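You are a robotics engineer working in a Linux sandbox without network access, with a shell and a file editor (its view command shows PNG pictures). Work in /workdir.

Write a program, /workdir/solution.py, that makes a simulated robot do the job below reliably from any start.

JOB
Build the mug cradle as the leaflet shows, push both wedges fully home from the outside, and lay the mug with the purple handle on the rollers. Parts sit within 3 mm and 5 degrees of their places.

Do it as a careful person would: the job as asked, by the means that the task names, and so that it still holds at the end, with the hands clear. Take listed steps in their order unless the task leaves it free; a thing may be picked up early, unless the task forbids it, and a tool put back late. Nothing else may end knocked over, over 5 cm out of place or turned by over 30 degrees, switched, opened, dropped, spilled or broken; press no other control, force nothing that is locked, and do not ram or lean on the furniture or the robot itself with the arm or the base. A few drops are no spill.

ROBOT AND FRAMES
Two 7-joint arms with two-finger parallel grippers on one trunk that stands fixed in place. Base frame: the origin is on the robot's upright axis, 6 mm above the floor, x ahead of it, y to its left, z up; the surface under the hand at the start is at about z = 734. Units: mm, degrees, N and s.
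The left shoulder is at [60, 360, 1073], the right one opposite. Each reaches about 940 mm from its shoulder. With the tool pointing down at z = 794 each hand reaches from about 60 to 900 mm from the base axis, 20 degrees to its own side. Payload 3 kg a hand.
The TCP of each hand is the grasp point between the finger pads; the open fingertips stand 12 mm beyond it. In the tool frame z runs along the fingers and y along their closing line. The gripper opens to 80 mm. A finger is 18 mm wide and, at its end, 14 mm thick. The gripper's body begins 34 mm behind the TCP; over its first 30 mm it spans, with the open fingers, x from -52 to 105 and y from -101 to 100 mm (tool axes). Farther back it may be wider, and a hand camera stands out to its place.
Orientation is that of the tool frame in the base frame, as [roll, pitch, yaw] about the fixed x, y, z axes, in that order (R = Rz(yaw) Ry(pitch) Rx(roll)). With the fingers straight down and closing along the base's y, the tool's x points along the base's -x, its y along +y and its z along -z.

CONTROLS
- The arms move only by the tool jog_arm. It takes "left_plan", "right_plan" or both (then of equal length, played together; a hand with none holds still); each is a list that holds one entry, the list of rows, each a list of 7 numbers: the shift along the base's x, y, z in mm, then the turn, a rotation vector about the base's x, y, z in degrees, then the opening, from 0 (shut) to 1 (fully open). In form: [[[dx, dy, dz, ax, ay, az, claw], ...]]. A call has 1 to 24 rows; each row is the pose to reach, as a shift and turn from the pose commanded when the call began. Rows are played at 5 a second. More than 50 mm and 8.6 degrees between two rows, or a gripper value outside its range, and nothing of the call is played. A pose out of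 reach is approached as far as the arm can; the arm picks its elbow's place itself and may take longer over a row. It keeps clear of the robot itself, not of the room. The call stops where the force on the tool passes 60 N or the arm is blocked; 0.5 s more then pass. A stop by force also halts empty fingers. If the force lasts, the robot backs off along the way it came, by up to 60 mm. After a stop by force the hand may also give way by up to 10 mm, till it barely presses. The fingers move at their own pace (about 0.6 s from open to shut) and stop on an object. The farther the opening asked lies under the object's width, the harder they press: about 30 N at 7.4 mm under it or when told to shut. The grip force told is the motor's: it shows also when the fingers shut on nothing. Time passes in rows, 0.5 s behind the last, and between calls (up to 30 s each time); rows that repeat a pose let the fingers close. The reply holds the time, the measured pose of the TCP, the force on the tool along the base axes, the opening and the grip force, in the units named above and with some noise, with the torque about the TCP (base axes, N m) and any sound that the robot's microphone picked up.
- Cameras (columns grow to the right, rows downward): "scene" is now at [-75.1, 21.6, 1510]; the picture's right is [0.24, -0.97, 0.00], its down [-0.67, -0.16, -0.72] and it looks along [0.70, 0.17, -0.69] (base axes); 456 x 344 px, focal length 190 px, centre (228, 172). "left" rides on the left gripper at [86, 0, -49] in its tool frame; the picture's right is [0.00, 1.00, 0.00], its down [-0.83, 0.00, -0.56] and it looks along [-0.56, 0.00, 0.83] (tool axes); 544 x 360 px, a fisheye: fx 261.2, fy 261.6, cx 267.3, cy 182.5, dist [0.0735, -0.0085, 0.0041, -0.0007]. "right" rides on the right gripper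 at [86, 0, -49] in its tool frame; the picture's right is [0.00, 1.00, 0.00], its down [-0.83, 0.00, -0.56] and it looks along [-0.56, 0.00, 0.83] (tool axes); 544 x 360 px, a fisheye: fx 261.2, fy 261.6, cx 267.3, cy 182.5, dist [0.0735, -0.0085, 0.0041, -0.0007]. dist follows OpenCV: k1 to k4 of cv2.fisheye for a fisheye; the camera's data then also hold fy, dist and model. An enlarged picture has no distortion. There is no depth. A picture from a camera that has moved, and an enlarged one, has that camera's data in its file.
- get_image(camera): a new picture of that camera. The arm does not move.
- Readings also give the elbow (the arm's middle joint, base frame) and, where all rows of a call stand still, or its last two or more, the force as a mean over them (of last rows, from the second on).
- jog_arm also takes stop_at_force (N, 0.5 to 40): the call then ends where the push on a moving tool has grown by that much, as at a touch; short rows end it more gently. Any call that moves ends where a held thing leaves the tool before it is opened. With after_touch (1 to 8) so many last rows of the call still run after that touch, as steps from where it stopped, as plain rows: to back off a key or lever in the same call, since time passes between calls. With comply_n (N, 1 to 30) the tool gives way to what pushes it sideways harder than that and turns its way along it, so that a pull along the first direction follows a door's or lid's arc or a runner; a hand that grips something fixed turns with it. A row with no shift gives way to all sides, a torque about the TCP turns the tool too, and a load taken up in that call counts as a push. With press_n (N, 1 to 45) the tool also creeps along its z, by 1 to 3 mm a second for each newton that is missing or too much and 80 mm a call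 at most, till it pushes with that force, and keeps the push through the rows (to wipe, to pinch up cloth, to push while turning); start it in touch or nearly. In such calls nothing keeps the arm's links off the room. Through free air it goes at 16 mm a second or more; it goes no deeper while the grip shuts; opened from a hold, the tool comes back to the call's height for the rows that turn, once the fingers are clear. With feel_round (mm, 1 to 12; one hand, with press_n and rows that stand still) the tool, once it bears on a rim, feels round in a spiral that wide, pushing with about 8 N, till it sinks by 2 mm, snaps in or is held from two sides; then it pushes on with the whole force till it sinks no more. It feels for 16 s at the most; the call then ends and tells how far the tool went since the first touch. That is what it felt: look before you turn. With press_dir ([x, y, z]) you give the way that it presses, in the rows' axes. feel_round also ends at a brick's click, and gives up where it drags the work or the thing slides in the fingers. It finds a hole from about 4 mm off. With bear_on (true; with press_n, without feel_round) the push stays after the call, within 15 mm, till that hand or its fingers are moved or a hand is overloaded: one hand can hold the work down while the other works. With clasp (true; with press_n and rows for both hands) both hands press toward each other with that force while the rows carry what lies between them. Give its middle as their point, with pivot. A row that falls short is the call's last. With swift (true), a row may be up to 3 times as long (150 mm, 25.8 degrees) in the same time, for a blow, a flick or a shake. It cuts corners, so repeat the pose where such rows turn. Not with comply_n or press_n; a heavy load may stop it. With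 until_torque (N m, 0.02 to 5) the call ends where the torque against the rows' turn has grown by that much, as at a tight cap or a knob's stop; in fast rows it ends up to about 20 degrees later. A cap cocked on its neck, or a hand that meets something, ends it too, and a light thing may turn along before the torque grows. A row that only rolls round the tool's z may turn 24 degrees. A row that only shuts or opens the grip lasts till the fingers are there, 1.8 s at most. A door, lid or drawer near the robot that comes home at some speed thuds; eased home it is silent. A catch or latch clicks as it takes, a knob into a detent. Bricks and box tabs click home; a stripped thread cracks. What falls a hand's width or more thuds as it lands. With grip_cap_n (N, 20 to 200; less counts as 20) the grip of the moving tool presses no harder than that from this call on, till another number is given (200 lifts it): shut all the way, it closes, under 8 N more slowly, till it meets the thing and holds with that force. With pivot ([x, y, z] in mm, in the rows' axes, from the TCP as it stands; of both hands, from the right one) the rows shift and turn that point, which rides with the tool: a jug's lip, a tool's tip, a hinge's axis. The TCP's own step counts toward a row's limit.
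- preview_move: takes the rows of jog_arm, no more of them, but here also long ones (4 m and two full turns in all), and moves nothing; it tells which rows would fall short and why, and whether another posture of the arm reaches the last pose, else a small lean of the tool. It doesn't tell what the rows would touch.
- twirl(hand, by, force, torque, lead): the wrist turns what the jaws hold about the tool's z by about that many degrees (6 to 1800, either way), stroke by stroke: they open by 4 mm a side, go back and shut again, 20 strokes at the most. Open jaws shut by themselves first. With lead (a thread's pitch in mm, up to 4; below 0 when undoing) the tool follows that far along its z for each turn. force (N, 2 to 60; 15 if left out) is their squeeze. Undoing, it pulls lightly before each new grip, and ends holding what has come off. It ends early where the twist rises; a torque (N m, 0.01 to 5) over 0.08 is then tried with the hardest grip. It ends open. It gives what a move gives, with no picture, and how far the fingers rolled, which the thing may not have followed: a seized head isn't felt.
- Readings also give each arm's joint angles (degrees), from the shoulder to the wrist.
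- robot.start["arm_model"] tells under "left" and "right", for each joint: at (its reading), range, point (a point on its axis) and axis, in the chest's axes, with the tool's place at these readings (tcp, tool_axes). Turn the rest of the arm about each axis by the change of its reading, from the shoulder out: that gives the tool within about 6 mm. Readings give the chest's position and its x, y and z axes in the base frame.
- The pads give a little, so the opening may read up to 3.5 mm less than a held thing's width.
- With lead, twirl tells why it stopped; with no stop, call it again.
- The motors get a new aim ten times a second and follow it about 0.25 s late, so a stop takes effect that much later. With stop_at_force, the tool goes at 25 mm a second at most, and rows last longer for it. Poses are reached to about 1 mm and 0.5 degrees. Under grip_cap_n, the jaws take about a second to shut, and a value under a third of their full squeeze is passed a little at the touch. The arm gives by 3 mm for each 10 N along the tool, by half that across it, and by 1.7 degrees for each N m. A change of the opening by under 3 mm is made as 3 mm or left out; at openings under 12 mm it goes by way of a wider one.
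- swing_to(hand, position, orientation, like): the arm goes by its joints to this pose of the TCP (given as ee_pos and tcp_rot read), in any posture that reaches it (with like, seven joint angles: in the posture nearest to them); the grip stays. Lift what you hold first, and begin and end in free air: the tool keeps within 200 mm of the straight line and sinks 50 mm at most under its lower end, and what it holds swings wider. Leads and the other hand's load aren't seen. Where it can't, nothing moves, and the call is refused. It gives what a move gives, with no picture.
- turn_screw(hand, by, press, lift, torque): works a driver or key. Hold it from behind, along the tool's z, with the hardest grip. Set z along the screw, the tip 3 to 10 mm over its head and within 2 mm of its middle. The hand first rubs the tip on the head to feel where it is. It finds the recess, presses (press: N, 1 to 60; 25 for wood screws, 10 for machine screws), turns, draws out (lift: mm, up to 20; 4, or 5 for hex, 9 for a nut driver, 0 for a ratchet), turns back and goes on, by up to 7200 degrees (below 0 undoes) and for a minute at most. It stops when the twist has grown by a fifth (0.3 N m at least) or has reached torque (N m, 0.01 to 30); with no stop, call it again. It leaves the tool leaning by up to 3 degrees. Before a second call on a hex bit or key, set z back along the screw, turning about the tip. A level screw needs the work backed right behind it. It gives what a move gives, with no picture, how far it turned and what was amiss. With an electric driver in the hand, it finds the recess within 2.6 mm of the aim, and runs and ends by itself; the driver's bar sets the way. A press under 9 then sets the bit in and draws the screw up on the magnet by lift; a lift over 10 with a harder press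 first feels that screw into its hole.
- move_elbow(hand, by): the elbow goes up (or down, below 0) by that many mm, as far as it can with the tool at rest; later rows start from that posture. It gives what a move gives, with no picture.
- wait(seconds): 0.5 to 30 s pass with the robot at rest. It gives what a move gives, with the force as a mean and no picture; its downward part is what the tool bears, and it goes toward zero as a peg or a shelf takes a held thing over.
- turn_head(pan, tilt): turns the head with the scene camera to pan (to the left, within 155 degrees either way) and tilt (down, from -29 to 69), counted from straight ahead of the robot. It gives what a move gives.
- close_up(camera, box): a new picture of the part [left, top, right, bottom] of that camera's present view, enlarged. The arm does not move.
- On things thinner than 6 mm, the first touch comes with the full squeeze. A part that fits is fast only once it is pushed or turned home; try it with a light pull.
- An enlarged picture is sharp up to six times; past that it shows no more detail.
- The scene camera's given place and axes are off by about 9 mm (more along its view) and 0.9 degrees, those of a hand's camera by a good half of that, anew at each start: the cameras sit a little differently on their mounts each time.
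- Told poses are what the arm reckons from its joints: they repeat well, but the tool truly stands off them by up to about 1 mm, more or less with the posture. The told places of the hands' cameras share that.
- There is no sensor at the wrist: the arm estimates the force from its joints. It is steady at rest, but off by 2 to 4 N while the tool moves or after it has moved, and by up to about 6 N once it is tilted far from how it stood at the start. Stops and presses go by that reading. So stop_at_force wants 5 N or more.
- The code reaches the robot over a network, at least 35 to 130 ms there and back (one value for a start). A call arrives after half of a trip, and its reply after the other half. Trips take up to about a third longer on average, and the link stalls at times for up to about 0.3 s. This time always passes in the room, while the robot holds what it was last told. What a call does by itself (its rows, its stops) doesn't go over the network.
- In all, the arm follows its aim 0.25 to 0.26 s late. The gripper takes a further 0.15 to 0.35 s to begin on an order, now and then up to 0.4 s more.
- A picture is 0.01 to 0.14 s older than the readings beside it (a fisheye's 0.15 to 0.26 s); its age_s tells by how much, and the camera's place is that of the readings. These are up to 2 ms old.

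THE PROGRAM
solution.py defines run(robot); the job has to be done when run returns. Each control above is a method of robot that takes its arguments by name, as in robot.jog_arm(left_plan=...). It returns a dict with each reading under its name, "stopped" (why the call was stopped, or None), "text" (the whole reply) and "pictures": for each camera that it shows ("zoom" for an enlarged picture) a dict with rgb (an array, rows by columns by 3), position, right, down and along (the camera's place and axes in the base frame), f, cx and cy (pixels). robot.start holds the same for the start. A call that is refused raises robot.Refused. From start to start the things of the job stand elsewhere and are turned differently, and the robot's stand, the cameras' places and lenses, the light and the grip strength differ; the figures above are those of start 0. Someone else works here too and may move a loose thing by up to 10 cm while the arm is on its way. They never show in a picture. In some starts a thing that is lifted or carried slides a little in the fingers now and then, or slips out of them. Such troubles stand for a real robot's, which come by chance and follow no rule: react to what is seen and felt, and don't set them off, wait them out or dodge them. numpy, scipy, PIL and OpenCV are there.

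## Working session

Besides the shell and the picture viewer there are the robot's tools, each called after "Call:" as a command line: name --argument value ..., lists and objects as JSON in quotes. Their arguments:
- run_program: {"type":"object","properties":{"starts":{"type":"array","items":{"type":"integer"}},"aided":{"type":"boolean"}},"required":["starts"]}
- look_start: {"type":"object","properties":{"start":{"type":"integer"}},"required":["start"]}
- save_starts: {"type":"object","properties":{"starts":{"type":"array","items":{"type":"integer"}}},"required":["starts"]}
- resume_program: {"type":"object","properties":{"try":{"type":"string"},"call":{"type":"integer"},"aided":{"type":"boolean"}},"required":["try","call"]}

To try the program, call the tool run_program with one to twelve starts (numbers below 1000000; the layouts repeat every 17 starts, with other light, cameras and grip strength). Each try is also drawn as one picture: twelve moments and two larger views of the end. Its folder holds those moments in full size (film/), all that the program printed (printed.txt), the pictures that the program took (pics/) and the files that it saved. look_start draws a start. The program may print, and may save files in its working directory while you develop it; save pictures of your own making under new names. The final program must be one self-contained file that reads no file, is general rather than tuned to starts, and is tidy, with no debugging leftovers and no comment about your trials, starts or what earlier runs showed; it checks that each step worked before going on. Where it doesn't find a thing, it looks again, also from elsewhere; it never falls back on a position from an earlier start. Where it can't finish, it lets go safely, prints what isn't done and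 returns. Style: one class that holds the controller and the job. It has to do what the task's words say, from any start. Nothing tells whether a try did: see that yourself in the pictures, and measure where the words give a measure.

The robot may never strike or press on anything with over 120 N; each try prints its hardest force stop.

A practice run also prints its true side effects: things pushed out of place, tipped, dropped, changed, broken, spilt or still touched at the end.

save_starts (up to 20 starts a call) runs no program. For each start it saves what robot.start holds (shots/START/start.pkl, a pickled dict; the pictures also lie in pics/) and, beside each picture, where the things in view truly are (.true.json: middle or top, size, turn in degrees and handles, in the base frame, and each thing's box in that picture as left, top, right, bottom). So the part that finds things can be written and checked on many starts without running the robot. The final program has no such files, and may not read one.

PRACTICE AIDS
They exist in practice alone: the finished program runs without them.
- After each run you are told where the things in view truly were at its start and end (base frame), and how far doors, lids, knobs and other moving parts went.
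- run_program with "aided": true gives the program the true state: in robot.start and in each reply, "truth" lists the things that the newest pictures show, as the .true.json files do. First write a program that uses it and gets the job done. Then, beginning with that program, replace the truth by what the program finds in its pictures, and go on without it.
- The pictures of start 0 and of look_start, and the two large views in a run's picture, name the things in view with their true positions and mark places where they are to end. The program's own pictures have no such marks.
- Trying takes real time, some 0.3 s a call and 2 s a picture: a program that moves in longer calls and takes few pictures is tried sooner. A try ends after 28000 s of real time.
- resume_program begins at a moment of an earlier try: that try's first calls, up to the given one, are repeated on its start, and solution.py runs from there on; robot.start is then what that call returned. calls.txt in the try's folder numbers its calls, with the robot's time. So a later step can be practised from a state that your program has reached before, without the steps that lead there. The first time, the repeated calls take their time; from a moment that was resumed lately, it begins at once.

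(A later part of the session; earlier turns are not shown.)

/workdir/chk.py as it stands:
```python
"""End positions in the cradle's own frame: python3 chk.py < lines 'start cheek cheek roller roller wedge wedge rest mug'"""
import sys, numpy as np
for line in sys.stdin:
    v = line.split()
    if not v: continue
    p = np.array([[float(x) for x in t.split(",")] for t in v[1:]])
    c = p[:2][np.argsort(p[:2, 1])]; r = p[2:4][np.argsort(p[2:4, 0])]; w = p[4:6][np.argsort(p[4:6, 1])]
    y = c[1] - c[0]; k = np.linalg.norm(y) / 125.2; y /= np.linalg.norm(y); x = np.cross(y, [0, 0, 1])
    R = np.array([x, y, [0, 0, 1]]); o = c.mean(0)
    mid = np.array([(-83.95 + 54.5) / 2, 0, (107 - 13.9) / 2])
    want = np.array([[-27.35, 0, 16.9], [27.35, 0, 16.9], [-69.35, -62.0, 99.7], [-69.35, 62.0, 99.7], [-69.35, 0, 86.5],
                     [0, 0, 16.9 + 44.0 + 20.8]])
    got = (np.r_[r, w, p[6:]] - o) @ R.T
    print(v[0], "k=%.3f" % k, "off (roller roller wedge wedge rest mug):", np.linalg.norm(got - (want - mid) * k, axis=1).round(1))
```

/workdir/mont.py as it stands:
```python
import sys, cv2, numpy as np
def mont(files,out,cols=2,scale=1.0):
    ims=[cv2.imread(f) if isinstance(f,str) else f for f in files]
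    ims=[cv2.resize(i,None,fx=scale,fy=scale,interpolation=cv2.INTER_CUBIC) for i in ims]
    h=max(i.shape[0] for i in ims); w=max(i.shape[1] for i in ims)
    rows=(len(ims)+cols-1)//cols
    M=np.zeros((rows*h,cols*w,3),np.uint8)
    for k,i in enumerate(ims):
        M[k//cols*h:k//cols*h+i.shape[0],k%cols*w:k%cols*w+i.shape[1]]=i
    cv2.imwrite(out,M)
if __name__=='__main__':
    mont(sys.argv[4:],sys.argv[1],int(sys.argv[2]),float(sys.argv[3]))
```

View /tmp/m.jpg

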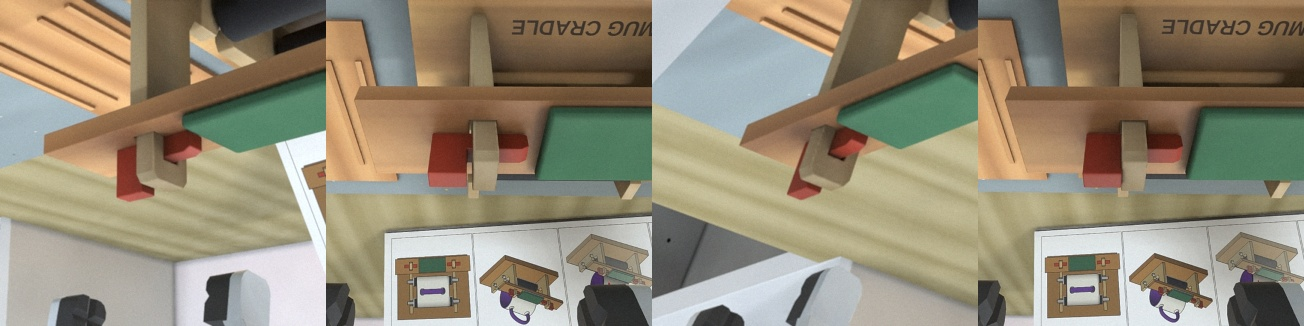

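Call:
run_program --starts '[60010,60011,60012,60013,60015,60017]'

```text
start 60010: the program ran to its end; ended at 526 s after 358 calls; force stops 0; side effects: none; picture: runs/056_start60010/film.png
truly, at the start (base frame, mm): cradle cheek middle [757.0, 303.0, 810.0], turned -86.0 degrees; rubber roller middle [789.0, -86.0, 762.0], turned 4.0 degrees; locking wedge middle [627.0, 324.0, 756.0], turned -118.0 degrees; cradle cheek middle [761.0, 245.0, 810.0], turned -86.0 degrees; rubber roller middle [792.0, -137.0, 762.0], turned 4.0 degrees; locking wedge middle [598.0, 203.0, 756.0], turned -76.0 degrees; hand rest middle [621.0, 66.0, 753.0], turned -84.0 degrees; blank mug with a purple handle middle [668.0, 436.0, 793.0], turned 4.0 degrees; roller rest middle [790.0, -111.0, 750.0], turned -86.0 degrees; cradle base middle [756.0, 75.0, 756.0], turned -86.0 degrees; cradle parts board middle [720.0, 73.0, 740.0], turned -86.0 degrees; mug cradle leaflet middle [1032.0, 29.0, 867.0], turned -85.0 degrees
truly, at the end (base frame, mm): cradle cheek middle [750.0, 137.0, 812.0], turned -86.0 degrees; rubber roller middle [796.0, 78.0, 783.0], turned 94.0 degrees; locking wedge middle [696.0, 133.0, 865.0], turned 94.0 degrees; cradle cheek middle [758.0, 12.0, 812.0], turned -86.0 degrees; rubber roller middle [742.0, 72.0, 783.0], turned 94.0 degrees; locking wedge middle [704.0, 9.0, 865.0], turned -86.0 degrees; hand rest middle [700.0, 71.0, 853.0], turned -86.0 degrees; blank mug with a purple handle middle [768.0, 76.0, 847.0], turned 6.0 degrees
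The cradle is built and the mug lies on it.

start 60011: the program ran to its end; ended at 550 s after 372 calls; force stops 0; side effects: none; picture: runs/056_start60011/film.png
truly, at the start (base frame, mm): cradle cheek middle [774.0, 284.0, 810.0], turned -88.0 degrees; rubber roller middle [792.0, -83.0, 761.0], turned 2.0 degrees; locking wedge middle [617.0, 295.0, 756.0], turned 179.0 degrees; cradle cheek middle [776.0, 225.0, 810.0], turned -88.0 degrees; rubber roller middle [807.0, -143.0, 761.0], turned -177.0 degrees; locking wedge middle [562.0, -24.0, 752.0], turned -158.0 degrees; hand rest middle [630.0, 61.0, 753.0], turned -86.0 degrees; blank mug with a purple handle middle [699.0, 390.0, 793.0], turned -115.0 degrees; roller rest middle [793.0, -113.0, 749.0], turned -88.0 degrees; cradle parts board middle [730.0, 64.0, 739.0], turned -88.0 degrees; slotted block middle [790.0, 255.0, 753.0], turned -88.0 degrees; cradle base middle [765.0, 65.0, 755.0], turned -88.0 degrees
truly, at the end (base frame, mm): cradle cheek middle [761.0, 128.0, 812.0], turned -88.0 degrees; rubber roller middle [806.0, 67.0, 783.0], turned 92.0 degrees; locking wedge middle [707.0, 126.0, 865.0], turned 92.0 degrees; cradle cheek middle [765.0, 3.0, 812.0], turned -88.0 degrees; rubber roller middle [750.0, 65.0, 783.0], turned -88.0 degrees; locking wedge middle [710.0, 1.0, 865.0], turned -88.0 degrees; hand rest middle [708.0, 64.0, 853.0], turned -88.0 degrees; blank mug with a purple handle middle [778.0, 66.0, 847.0], turned -171.0 degrees
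front roller: the roller has slipped out of the fingers
hand rest: the hand rest has slipped out of the fingers
The cradle is built and the mug lies on it.

start 60012: the program ran to its end; ended at 593 s after 383 calls; force stops 0; side effects: none; picture: runs/056_start60012/film.png
truly, at the start (base frame, mm): cradle cheek middle [803.0, 157.0, 820.0], turned -92.0 degrees; rubber roller middle [795.0, -210.0, 771.0], turned -2.0 degrees; locking wedge middle [565.0, -86.0, 747.0], turned 73.0 degrees; cradle cheek middle [800.0, 98.0, 820.0], turned -92.0 degrees; rubber roller middle [794.0, -264.0, 771.0], turned -2.0 degrees; locking wedge middle [815.0, -330.0, 765.0], turned -105.0 degrees; hand rest middle [644.0, -54.0, 762.0], turned -90.0 degrees; blank mug with a purple handle middle [711.0, 299.0, 803.0], turned -114.0 degrees; roller rest middle [795.0, -237.0, 758.0], turned -92.0 degrees; slotted block middle [816.0, 127.0, 763.0], turned -92.0 degrees; cradle parts board middle [744.0, -58.0, 749.0], turned -92.0 degrees; cradle base middle [779.0, -59.0, 765.0], turned -92.0 degrees
truly, at the end (base frame, mm): cradle cheek middle [779.0, 5.0, 822.0], turned -92.0 degrees; rubber roller middle [820.0, -62.0, 792.0], turned 88.0 degrees; locking wedge middle [723.0, 7.0, 876.0], turned 88.0 degrees; cradle cheek middle [775.0, -122.0, 822.0], turned -92.0 degrees; rubber roller middle [763.0, -60.0, 792.0], turned 88.0 degrees; locking wedge middle [719.0, -121.0, 876.0], turned -92.0 degrees; hand rest middle [721.0, -56.0, 864.0], turned -92.0 degrees; blank mug with a purple handle middle [792.0, -59.0, 858.0], turned -13.0 degrees
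left wedge: the wedge has slipped out of the fingers
The cradle is built and the mug lies on it.

start 60013: the program ran to its end; ended at 518 s after 350 calls; force stops 0; side effects: none; picture: runs/056_start60013/film.png
truly, at the start (base frame, mm): cradle cheek middle [794.0, 219.0, 821.0], turned -93.0 degrees; rubber roller middle [781.0, -144.0, 775.0], turned -3.0 degrees; locking wedge middle [571.0, 185.0, 769.0], turned -131.0 degrees; cradle cheek middle [792.0, 163.0, 821.0], turned -93.0 degrees; rubber roller middle [838.0, -240.0, 771.0], turned -7.0 degrees; locking wedge middle [551.0, -152.0, 769.0], turned -41.0 degrees; hand rest middle [624.0, 13.0, 767.0], turned -91.0 degrees; blank mug with a purple handle middle [751.0, 435.0, 794.0], turned -100.0 degrees; roller rest middle [780.0, -172.0, 763.0], turned -93.0 degrees; cradle parts board middle [729.0, 8.0, 754.0], turned -93.0 degrees; cradle base middle [766.0, 6.0, 769.0], turned -93.0 degrees; slotted block middle [807.0, 190.0, 767.0], turned -93.0 degrees
truly, at the end (base frame, mm): cradle cheek middle [766.0, 65.0, 823.0], turned -93.0 degrees; rubber roller middle [804.0, 3.0, 795.0], turned 88.0 degrees; locking wedge middle [714.0, 67.0, 873.0], turned 87.0 degrees; cradle cheek middle [761.0, -54.0, 823.0], turned -93.0 degrees; rubber roller middle [751.0, 6.0, 795.0], turned 87.0 degrees; locking wedge middle [708.0, -51.0, 873.0], turned -93.0 degrees; hand rest middle [711.0, 8.0, 862.0], turned -93.0 degrees; blank mug with a purple handle middle [777.0, 6.0, 856.0], turned -1.0 degrees
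The cradle is built and the mug lies on it.

start 60015: the program ran to its end; ended at 525 s after 369 calls; force stops 0; side effects: none; picture: runs/056_start60015/film.png
truly, at the start (base frame, mm): cradle cheek middle [763.0, 202.0, 811.0], turned -89.0 degrees; rubber roller middle [771.0, -158.0, 764.0], turned 1.0 degrees; locking wedge middle [534.0, 97.0, 747.0], turned 80.0 degrees; cradle cheek middle [764.0, 146.0, 811.0], turned -89.0 degrees; rubber roller middle [772.0, -214.0, 764.0], turned 1.0 degrees; locking wedge middle [662.0, -222.0, 759.0], turned -3.0 degrees; hand rest middle [612.0, -12.0, 756.0], turned -87.0 degrees; blank mug with a purple handle middle [692.0, 341.0, 794.0], turned 71.0 degrees; roller rest middle [771.0, -186.0, 752.0], turned -89.0 degrees; slotted block middle [778.0, 174.0, 756.0], turned -89.0 degrees; cradle base middle [748.0, -11.0, 758.0], turned -89.0 degrees
truly, at the end (base frame, mm): cradle cheek middle [746.0, 50.0, 813.0], turned -89.0 degrees; rubber roller middle [787.0, -10.0, 784.0], turned 90.0 degrees; locking wedge middle [693.0, 48.0, 863.0], turned 91.0 degrees; cradle cheek middle [747.0, -71.0, 813.0], turned -89.0 degrees; rubber roller middle [734.0, -12.0, 784.0], turned 91.0 degrees; locking wedge middle [694.0, -71.0, 863.0], turned -89.0 degrees; hand rest middle [693.0, -12.0, 852.0], turned -89.0 degrees; blank mug with a purple handle middle [760.0, -10.0, 846.0], turned -8.0 degrees
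The cradle is built and the mug lies on it.

start 60017: the program ran to its end; ended at 496 s after 351 calls; force stops 0; side effects: none; picture: runs/056_start60017/film.png
truly, at the start (base frame, mm): cradle cheek middle [849.0, 218.0, 805.0], turned -96.0 degrees; rubber roller middle [812.0, -167.0, 757.0], turned -6.0 degrees; locking wedge middle [723.0, 236.0, 752.0], turned -67.0 degrees; cradle cheek middle [843.0, 162.0, 805.0], turned -96.0 degrees; rubber roller middle [806.0, -226.0, 757.0], turned -6.0 degrees; locking wedge middle [682.0, -278.0, 752.0], turned -76.0 degrees; hand rest middle [669.0, -50.0, 749.0], turned -94.0 degrees; blank mug with a purple handle middle [792.0, 341.0, 788.0], turned 169.0 degrees; roller rest middle [809.0, -196.0, 745.0], turned -96.0 degrees; slotted block middle [860.0, 188.0, 750.0], turned -96.0 degrees; cradle parts board middle [772.0, -2.0, 736.0], turned -96.0 degrees; cradle base middle [808.0, -6.0, 752.0], turned -96.0 degrees
truly, at the end (base frame, mm): cradle cheek middle [813.0, 55.0, 807.0], turned -96.0 degrees; rubber roller middle [847.0, -10.0, 778.0], turned 84.0 degrees; locking wedge middle [759.0, 60.0, 858.0], turned 84.0 degrees; cradle cheek middle [800.0, -66.0, 807.0], turned -96.0 degrees; rubber roller middle [794.0, -5.0, 778.0], turned 84.0 degrees; locking wedge middle [747.0, -60.0, 858.0], turned -96.0 degrees; hand rest middle [753.0, 0.0, 846.0], turned -96.0 degrees; blank mug with a purple handle middle [820.0, -7.0, 841.0], turned 25.0 degrees
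The cradle is built and the mug lies on it.
```

```bash
cd /workdir && cmp solution.py old/solution_v19.py && echo same && cat > /tmp/lines <<'EOF'
60010 750,137,812 758,12,812 796,78,783 742,72,783 696,133,865 704,9,865 700,71,853 768,76,847
60011 761,128,812 765,3,812 806,67,783 750,65,783 707,126,865 710,1,865 708,64,853 778,66,847
60012 779,5,822 775,-122,822 820,-62,792 763,-60,792 723,7,876 719,-121,876 721,-56,864 792,-59,858
60013 766,65,823 761,-54,823 804,3,795 751,6,795 714,67,873 708,-51,873 711,8,862 777,6,856
60015 746,50,813 747,-71,813 787,-10,784 734,-12,784 693,48,863 694,-71,863 693,-12,852 760,-10,846
60017 813,55,807 800,-66,807 847,-10,778 794,-5,778 759,60,858 747,-60,858 753,0,846 820,-7,841
EOF
python3 chk.py < /tmp/lines; for d in runs/056_start*; do ls $d/pics/*zoom*.png | tail -2 | head -1; done > /tmp/l; cat /tmp/l; python3 mont.py /tmp/m.jpg 3 0.7 $(cat /tmp/l)
```

```text
same
60010 k=1.000 off (roller roller wedge wedge rest mug): [1.9 1.  0.6 0.5 1.2 0.9]
60011 k=0.999 off (roller roller wedge wedge rest mug): [0.7 1.2 1.  0.6 1.2 0.3]
60012 k=1.015 off (roller roller wedge wedge rest mug): [2.2 2.2 1.5 1.  1.7 0.3]
60013 k=0.951 off (roller roller wedge wedge rest mug): [0.5 1.  1.3 0.7 1.2 1.3]
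60015 k=0.966 off (roller roller wedge wedge rest mug): [1.5 0.4 1.4 1.7 1.3 1.3]
60017 k=0.972 off (roller roller wedge wedge rest mug): [0.9 0.3 0.8 1.3 0.7 0.8]
runs/056_start60010/pics/397_zoom.png
runs/056_start60011/pics/411_zoom.png
runs/056_start60012/pics/424_zoom.png
runs/056_start60013/pics/387_zoom.png
runs/056_start60015/pics/409_zoom.png
runs/056_start60017/pics/388_zoom.png
```

View /tmp/m.jpg

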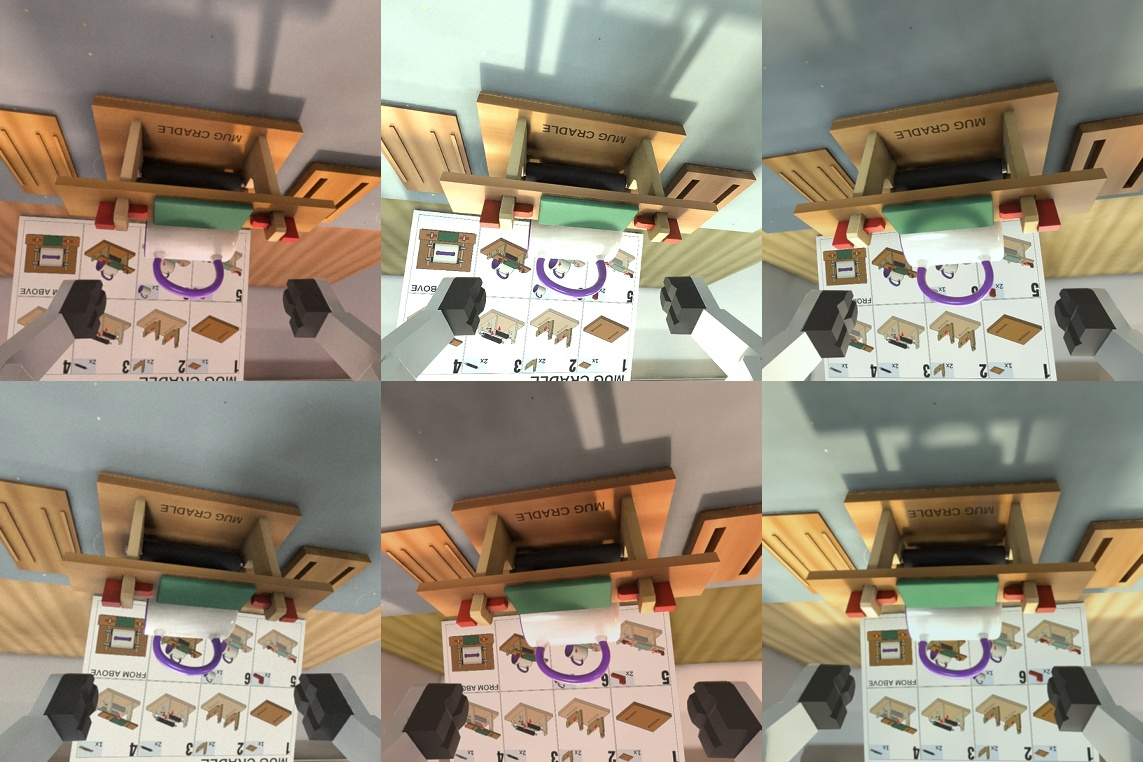

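Call:
run_program --starts '[60018,60021,60023,60024,60025]'

```text
start 60018: the program ran to its end; ended at 524 s after 369 calls; force stops 0; side effects: none; picture: runs/057_start60018/film.png
truly, at the start (base frame, mm): cradle cheek middle [773.0, 188.0, 812.0], turned -91.0 degrees; rubber roller middle [774.0, -181.0, 762.0], turned -1.0 degrees; locking wedge middle [646.0, 122.0, 757.0], turned 31.0 degrees; cradle cheek middle [772.0, 129.0, 812.0], turned -91.0 degrees; rubber roller middle [774.0, -241.0, 762.0], turned -1.0 degrees; locking wedge middle [714.0, -313.0, 757.0], turned 12.0 degrees; hand rest middle [623.0, -29.0, 754.0], turned -89.0 degrees; blank mug with a purple handle middle [848.0, 310.0, 794.0], turned 24.0 degrees; roller rest middle [774.0, -211.0, 750.0], turned -91.0 degrees; slotted block middle [788.0, 158.0, 754.0], turned -91.0 degrees; cradle base middle [755.0, -31.0, 756.0], turned -91.0 degrees; cradle parts board middle [721.0, -30.0, 740.0], turned -91.0 degrees
truly, at the end (base frame, mm): cradle cheek middle [754.0, 33.0, 814.0], turned -90.0 degrees; rubber roller middle [796.0, -31.0, 784.0], turned 89.0 degrees; locking wedge middle [698.0, 33.0, 867.0], turned 90.0 degrees; cradle cheek middle [752.0, -94.0, 814.0], turned -91.0 degrees; rubber roller middle [740.0, -29.0, 784.0], turned 90.0 degrees; locking wedge middle [696.0, -93.0, 867.0], turned -91.0 degrees; hand rest middle [698.0, -30.0, 855.0], turned -91.0 degrees; blank mug with a purple handle middle [768.0, -30.0, 850.0], turned -14.0 degrees
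The cradle is built and the mug lies on it.

start 60021: the program ran to its end; ended at 614 s after 404 calls; force stops 0; side effects: none; picture: runs/057_start60021/film.png
truly, at the start (base frame, mm): cradle cheek middle [779.0, 273.0, 820.0], turned -86.0 degrees; rubber roller middle [807.0, -112.0, 774.0], turned 4.0 degrees; locking wedge middle [587.0, -10.0, 769.0], turned 161.0 degrees; cradle cheek middle [782.0, 218.0, 820.0], turned -86.0 degrees; rubber roller middle [810.0, -165.0, 774.0], turned 4.0 degrees; locking wedge middle [571.0, -67.0, 758.0], turned -113.0 degrees; hand rest middle [641.0, 39.0, 766.0], turned -84.0 degrees; blank mug with a purple handle middle [798.0, 395.0, 804.0], turned 24.0 degrees; roller rest middle [809.0, -139.0, 763.0], turned -86.0 degrees; slotted block middle [794.0, 246.0, 767.0], turned -86.0 degrees
truly, at the end (base frame, mm): cradle cheek middle [770.0, 106.0, 822.0], turned -86.0 degrees; rubber roller middle [814.0, 49.0, 794.0], turned 94.0 degrees; locking wedge middle [725.0, -15.0, 872.0], turned -86.0 degrees; cradle cheek middle [777.0, -12.0, 822.0], turned -86.0 degrees; rubber roller middle [762.0, 46.0, 794.0], turned 94.0 degrees; locking wedge middle [718.0, 103.0, 872.0], turned 94.0 degrees; hand rest middle [722.0, 44.0, 861.0], turned -87.0 degrees; blank mug with a purple handle middle [788.0, 48.0, 855.0], turned -5.0 degrees
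The cradle is built and the mug lies on it.

start 60023: the program ran to its end; ended at 584 s after 388 calls; force stops 0; side effects: none; picture: runs/057_start60023/film.png
truly, at the start (base frame, mm): cradle cheek middle [824.0, 359.0, 819.0], turned -85.0 degrees; rubber roller middle [866.0, -21.0, 769.0], turned 5.0 degrees; locking wedge middle [617.0, 182.0, 758.0], turned 51.0 degrees; cradle cheek middle [830.0, 300.0, 819.0], turned -85.0 degrees; rubber roller middle [871.0, -79.0, 769.0], turned 5.0 degrees; locking wedge middle [664.0, -39.0, 764.0], turned -171.0 degrees; hand rest middle [698.0, 121.0, 761.0], turned -83.0 degrees; blank mug with a purple handle middle [782.0, 504.0, 801.0], turned -133.0 degrees; roller rest middle [869.0, -49.0, 756.0], turned -85.0 degrees; slotted block middle [842.0, 331.0, 761.0], turned -85.0 degrees
truly, at the end (base frame, mm): cradle cheek middle [822.0, 196.0, 821.0], turned -85.0 degrees; rubber roller middle [870.0, 137.0, 791.0], turned 96.0 degrees; locking wedge middle [767.0, 191.0, 874.0], turned 95.0 degrees; cradle cheek middle [834.0, 70.0, 821.0], turned -85.0 degrees; rubber roller middle [816.0, 132.0, 791.0], turned 96.0 degrees; locking wedge middle [779.0, 66.0, 874.0], turned -85.0 degrees; hand rest middle [773.0, 129.0, 862.0], turned -84.0 degrees; blank mug with a purple handle middle [843.0, 135.0, 856.0], turned 9.0 degrees
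The cradle is built and the mug lies on it.

start 60024: the program ran to its end; ended at 796 s after 490 calls; force stops 0; side effects: none; picture: runs/057_start60024/film.png
truly, at the start (base frame, mm): cradle cheek middle [763.0, 258.0, 811.0], turned -90.0 degrees; rubber roller middle [769.0, -134.0, 762.0], turned 0.0 degrees; locking wedge middle [737.0, 156.0, 757.0], turned 170.0 degrees; cradle cheek middle [763.0, 200.0, 811.0], turned -90.0 degrees; rubber roller middle [769.0, -186.0, 762.0], turned 0.0 degrees; locking wedge middle [675.0, -250.0, 757.0], turned -119.0 degrees; hand rest middle [611.0, 30.0, 754.0], turned -88.0 degrees; blank mug with a purple handle middle [754.0, 408.0, 793.0], turned 99.0 degrees; roller rest middle [769.0, -160.0, 750.0], turned -90.0 degrees; cradle parts board middle [711.0, 30.0, 741.0], turned -90.0 degrees; slotted block middle [778.0, 229.0, 754.0], turned -90.0 degrees; cradle base middle [747.0, 30.0, 756.0], turned -90.0 degrees
truly, at the end (base frame, mm): cradle cheek middle [744.0, 92.0, 813.0], turned -90.0 degrees; rubber roller middle [786.0, 30.0, 784.0], turned 90.0 degrees; locking wedge middle [689.0, 92.0, 865.0], turned 90.0 degrees; cradle cheek middle [744.0, -32.0, 813.0], turned -90.0 degrees; rubber roller middle [731.0, 30.0, 784.0], turned 90.0 degrees; locking wedge middle [689.0, -32.0, 865.0], turned -90.0 degrees; hand rest middle [689.0, 30.0, 853.0], turned -90.0 degrees; blank mug with a purple handle middle [759.0, 30.0, 848.0], turned -26.0 degrees
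rear roller: the roller has slipped out of the fingers
hand rest: the hand rest has slipped out of the fingers
hand rest: the hand rest is no longer where it was
mug: the mug has slipped out of the fingers
The cradle is built and the mug lies on it.

start 60025: the program ran to its end; ended at 646 s after 418 calls; force stops 0; side effects: none; picture: runs/057_start60025/film.png
truly, at the start (base frame, mm): cradle cheek middle [794.0, 246.0, 816.0], turned -92.0 degrees; rubber roller middle [784.0, -137.0, 770.0], turned -2.0 degrees; locking wedge middle [670.0, 176.0, 764.0], turned -81.0 degrees; cradle cheek middle [792.0, 190.0, 816.0], turned -92.0 degrees; rubber roller middle [782.0, -192.0, 770.0], turned -2.0 degrees; locking wedge middle [669.0, -252.0, 764.0], turned -179.0 degrees; hand rest middle [635.0, 28.0, 762.0], turned -90.0 degrees; blank mug with a purple handle middle [720.0, 341.0, 799.0], turned -153.0 degrees; roller rest middle [783.0, -164.0, 758.0], turned -92.0 degrees; cradle parts board middle [734.0, 24.0, 749.0], turned -92.0 degrees; cradle base middle [769.0, 23.0, 764.0], turned -92.0 degrees; slotted block middle [807.0, 218.0, 762.0], turned -92.0 degrees
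truly, at the end (base frame, mm): cradle cheek middle [765.0, -36.0, 818.0], turned -92.0 degrees; rubber roller middle [807.0, 22.0, 790.0], turned 88.0 degrees; locking wedge middle [716.0, 84.0, 868.0], turned 88.0 degrees; cradle cheek middle [769.0, 82.0, 818.0], turned -92.0 degrees; rubber roller middle [755.0, 23.0, 790.0], turned 88.0 degrees; locking wedge middle [712.0, -34.0, 868.0], turned -92.0 degrees; hand rest middle [715.0, 25.0, 857.0], turned -92.0 degrees; blank mug with a purple handle middle [781.0, 22.0, 851.0], turned -22.0 degrees
right cheek: the cheek has slipped out of the fingers
The cradle is built and the mug lies on it.
```

```bash
cd /workdir && cat > /tmp/lines <<'EOF'
60018 754,33,814 752,-94,814 796,-31,784 740,-29,784 698,33,867 696,-93,867 698,-30,855 768,-30,850
60021 770,106,822 777,-12,822 814,49,794 762,46,794 718,103,872 725,-15,872 722,44,861 788,48,855
60023 822,196,821 834,70,821 870,137,791 816,132,791 767,191,874 779,66,874 773,129,862 843,135,856
60024 744,92,813 744,-32,813 786,30,784 731,30,784 689,92,865 689,-32,865 689,30,853 759,30,848
60025 769,82,818 765,-36,818 807,22,790 755,23,790 716,84,868 712,-34,868 715,25,857 781,22,851
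EOF
python3 chk.py < /tmp/lines; for d in runs/057_start*; do ls $d/pics/*zoom*.png | tail -2 | head -1; done > /tmp/l; python3 mont.py /tmp/m.jpg 3 0.7 $(cat /tmp/l); grep -nE "open\(|truth|pickle|imwrite|\.save\(|np\.load" solution.py; grep -c "^class " solution.py; wc -l solution.py; for r in 055 056 057; do for d in runs/${r}_start*; do echo "$d: $(tr '\n' '|' < $d/printed.txt)"; done; done
```

```text
60018 k=1.015 off (roller roller wedge wedge rest mug): [1.3 0.4 1.2 1.1 0.7 0.8]
60021 k=0.944 off (roller roller wedge wedge rest mug): [0.5 0.9 0.7 0.8 1.3 0.7]
60023 k=1.011 off (roller roller wedge wedge rest mug): [0.7 0.3 1.  1.1 1.4 0.8]
60024 k=0.990 off (roller roller wedge wedge rest mug): [0.6 0.5 1.3 1.3 1.  0.5]
60025 k=0.943 off (roller roller wedge wedge rest mug): [0.4 0.5 1.6 1.7 1.4 0.6]
2
1899 solution.py
runs/055_start60014: left wedge: the wedge has slipped out of the fingers|left wedge: the wedge has slipped out of the fingers|The cradle is built and the mug lies on it.|
runs/055_start60016: The cradle is built and the mug lies on it.|
runs/055_start60019: front roller: the roller has slipped out of the fingers|mug: the mug has slipped out of the fingers|The cradle is built and the mug lies on it.|
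runs/055_start60020: hand rest: the hand rest has slipped out of the fingers|left wedge: the wedge has slipped out of the fingers|The cradle is built and the mug lies on it.|
runs/055_start60022: right wedge: it does not sit in its place|The cradle is built and the mug lies on it.|
runs/055_start60026: The cradle is built and the mug lies on it.|
runs/056_start60010: The cradle is built and the mug lies on it.|
runs/056_start60011: front roller: the roller has slipped out of the fingers|hand rest: the hand rest has slipped out of the fingers|The cradle is built and the mug lies on it.|
runs/056_start60012: left wedge: the wedge has slipped out of the fingers|The cradle is built and the mug lies on it.|
runs/056_start60013: The cradle is built and the mug lies on it.|
runs/056_start60015: The cradle is built and the mug lies on it.|
runs/056_start60017: The cradle is built and the mug lies on it.|
runs/057_start60018: The cradle is built and the mug lies on it.|
runs/057_start60021: The cradle is built and the mug lies on it.|
runs/057_start60023: The cradle is built and the mug lies on it.|
runs/057_start60024: rear roller: the roller has slipped out of the fingers|hand rest: the hand rest has slipped out of the fingers|hand rest: the hand rest is no longer where it was|mug: the mug has slipped out of the fingers|The cradle is built and the mug lies on it.|
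runs/057_start60025: right cheek: the cheek has slipped out of the fingers|The cradle is built and the mug lies on it.|
```

View /tmp/m.jpg

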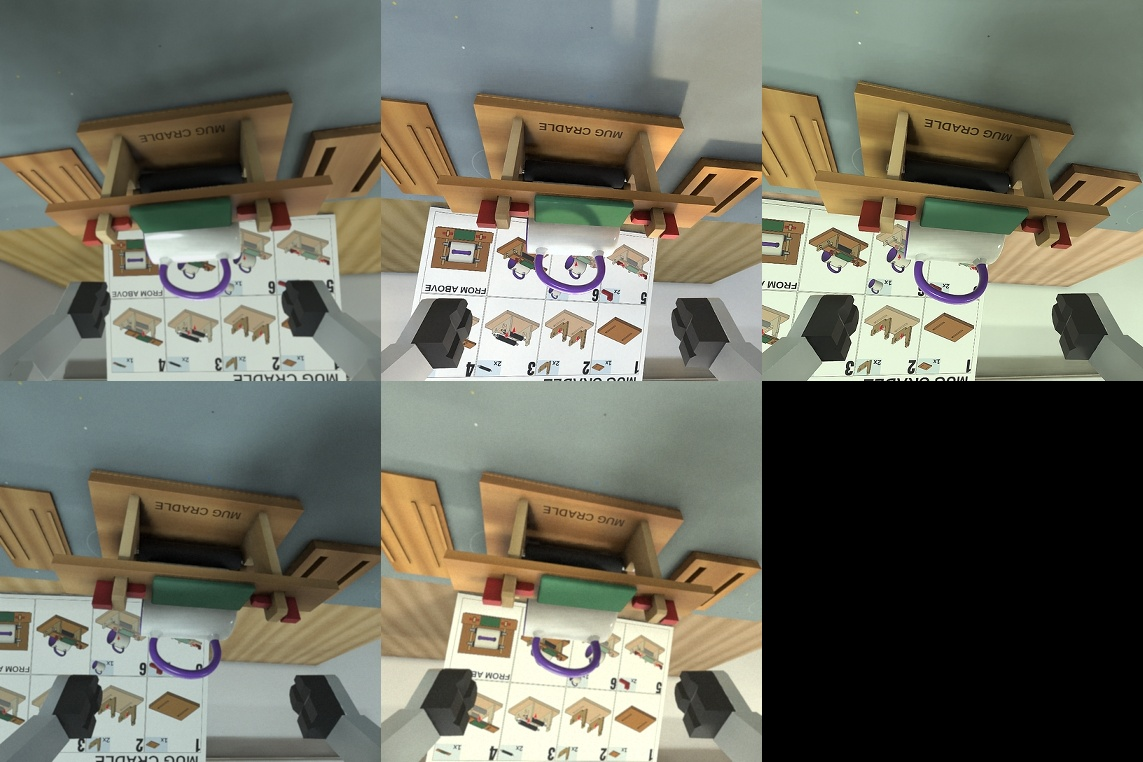

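```bash
cd /workdir && grep -nA2 -E "^class |^def run" solution.py; grep -nE "^(import|from) " solution.py; cmp solution.py old/solution_v19.py && echo unchanged
```

```text
996:class Setback(Exception):
997-    """A step did not work out."""
998-
--
1000:class CradleBuilder:
1001-    def __init__(self, robot):
1002-        self.robot, self.state = robot, robot.start
--
1898:def run(robot):
1899-    CradleBuilder(robot).build()
1:from contextlib import suppress
2:from itertools import product, takewhile
3:from types import SimpleNamespace
5:import cv2
6:import numpy as np
7:from scipy.spatial.transform import Rotation
unchanged
```

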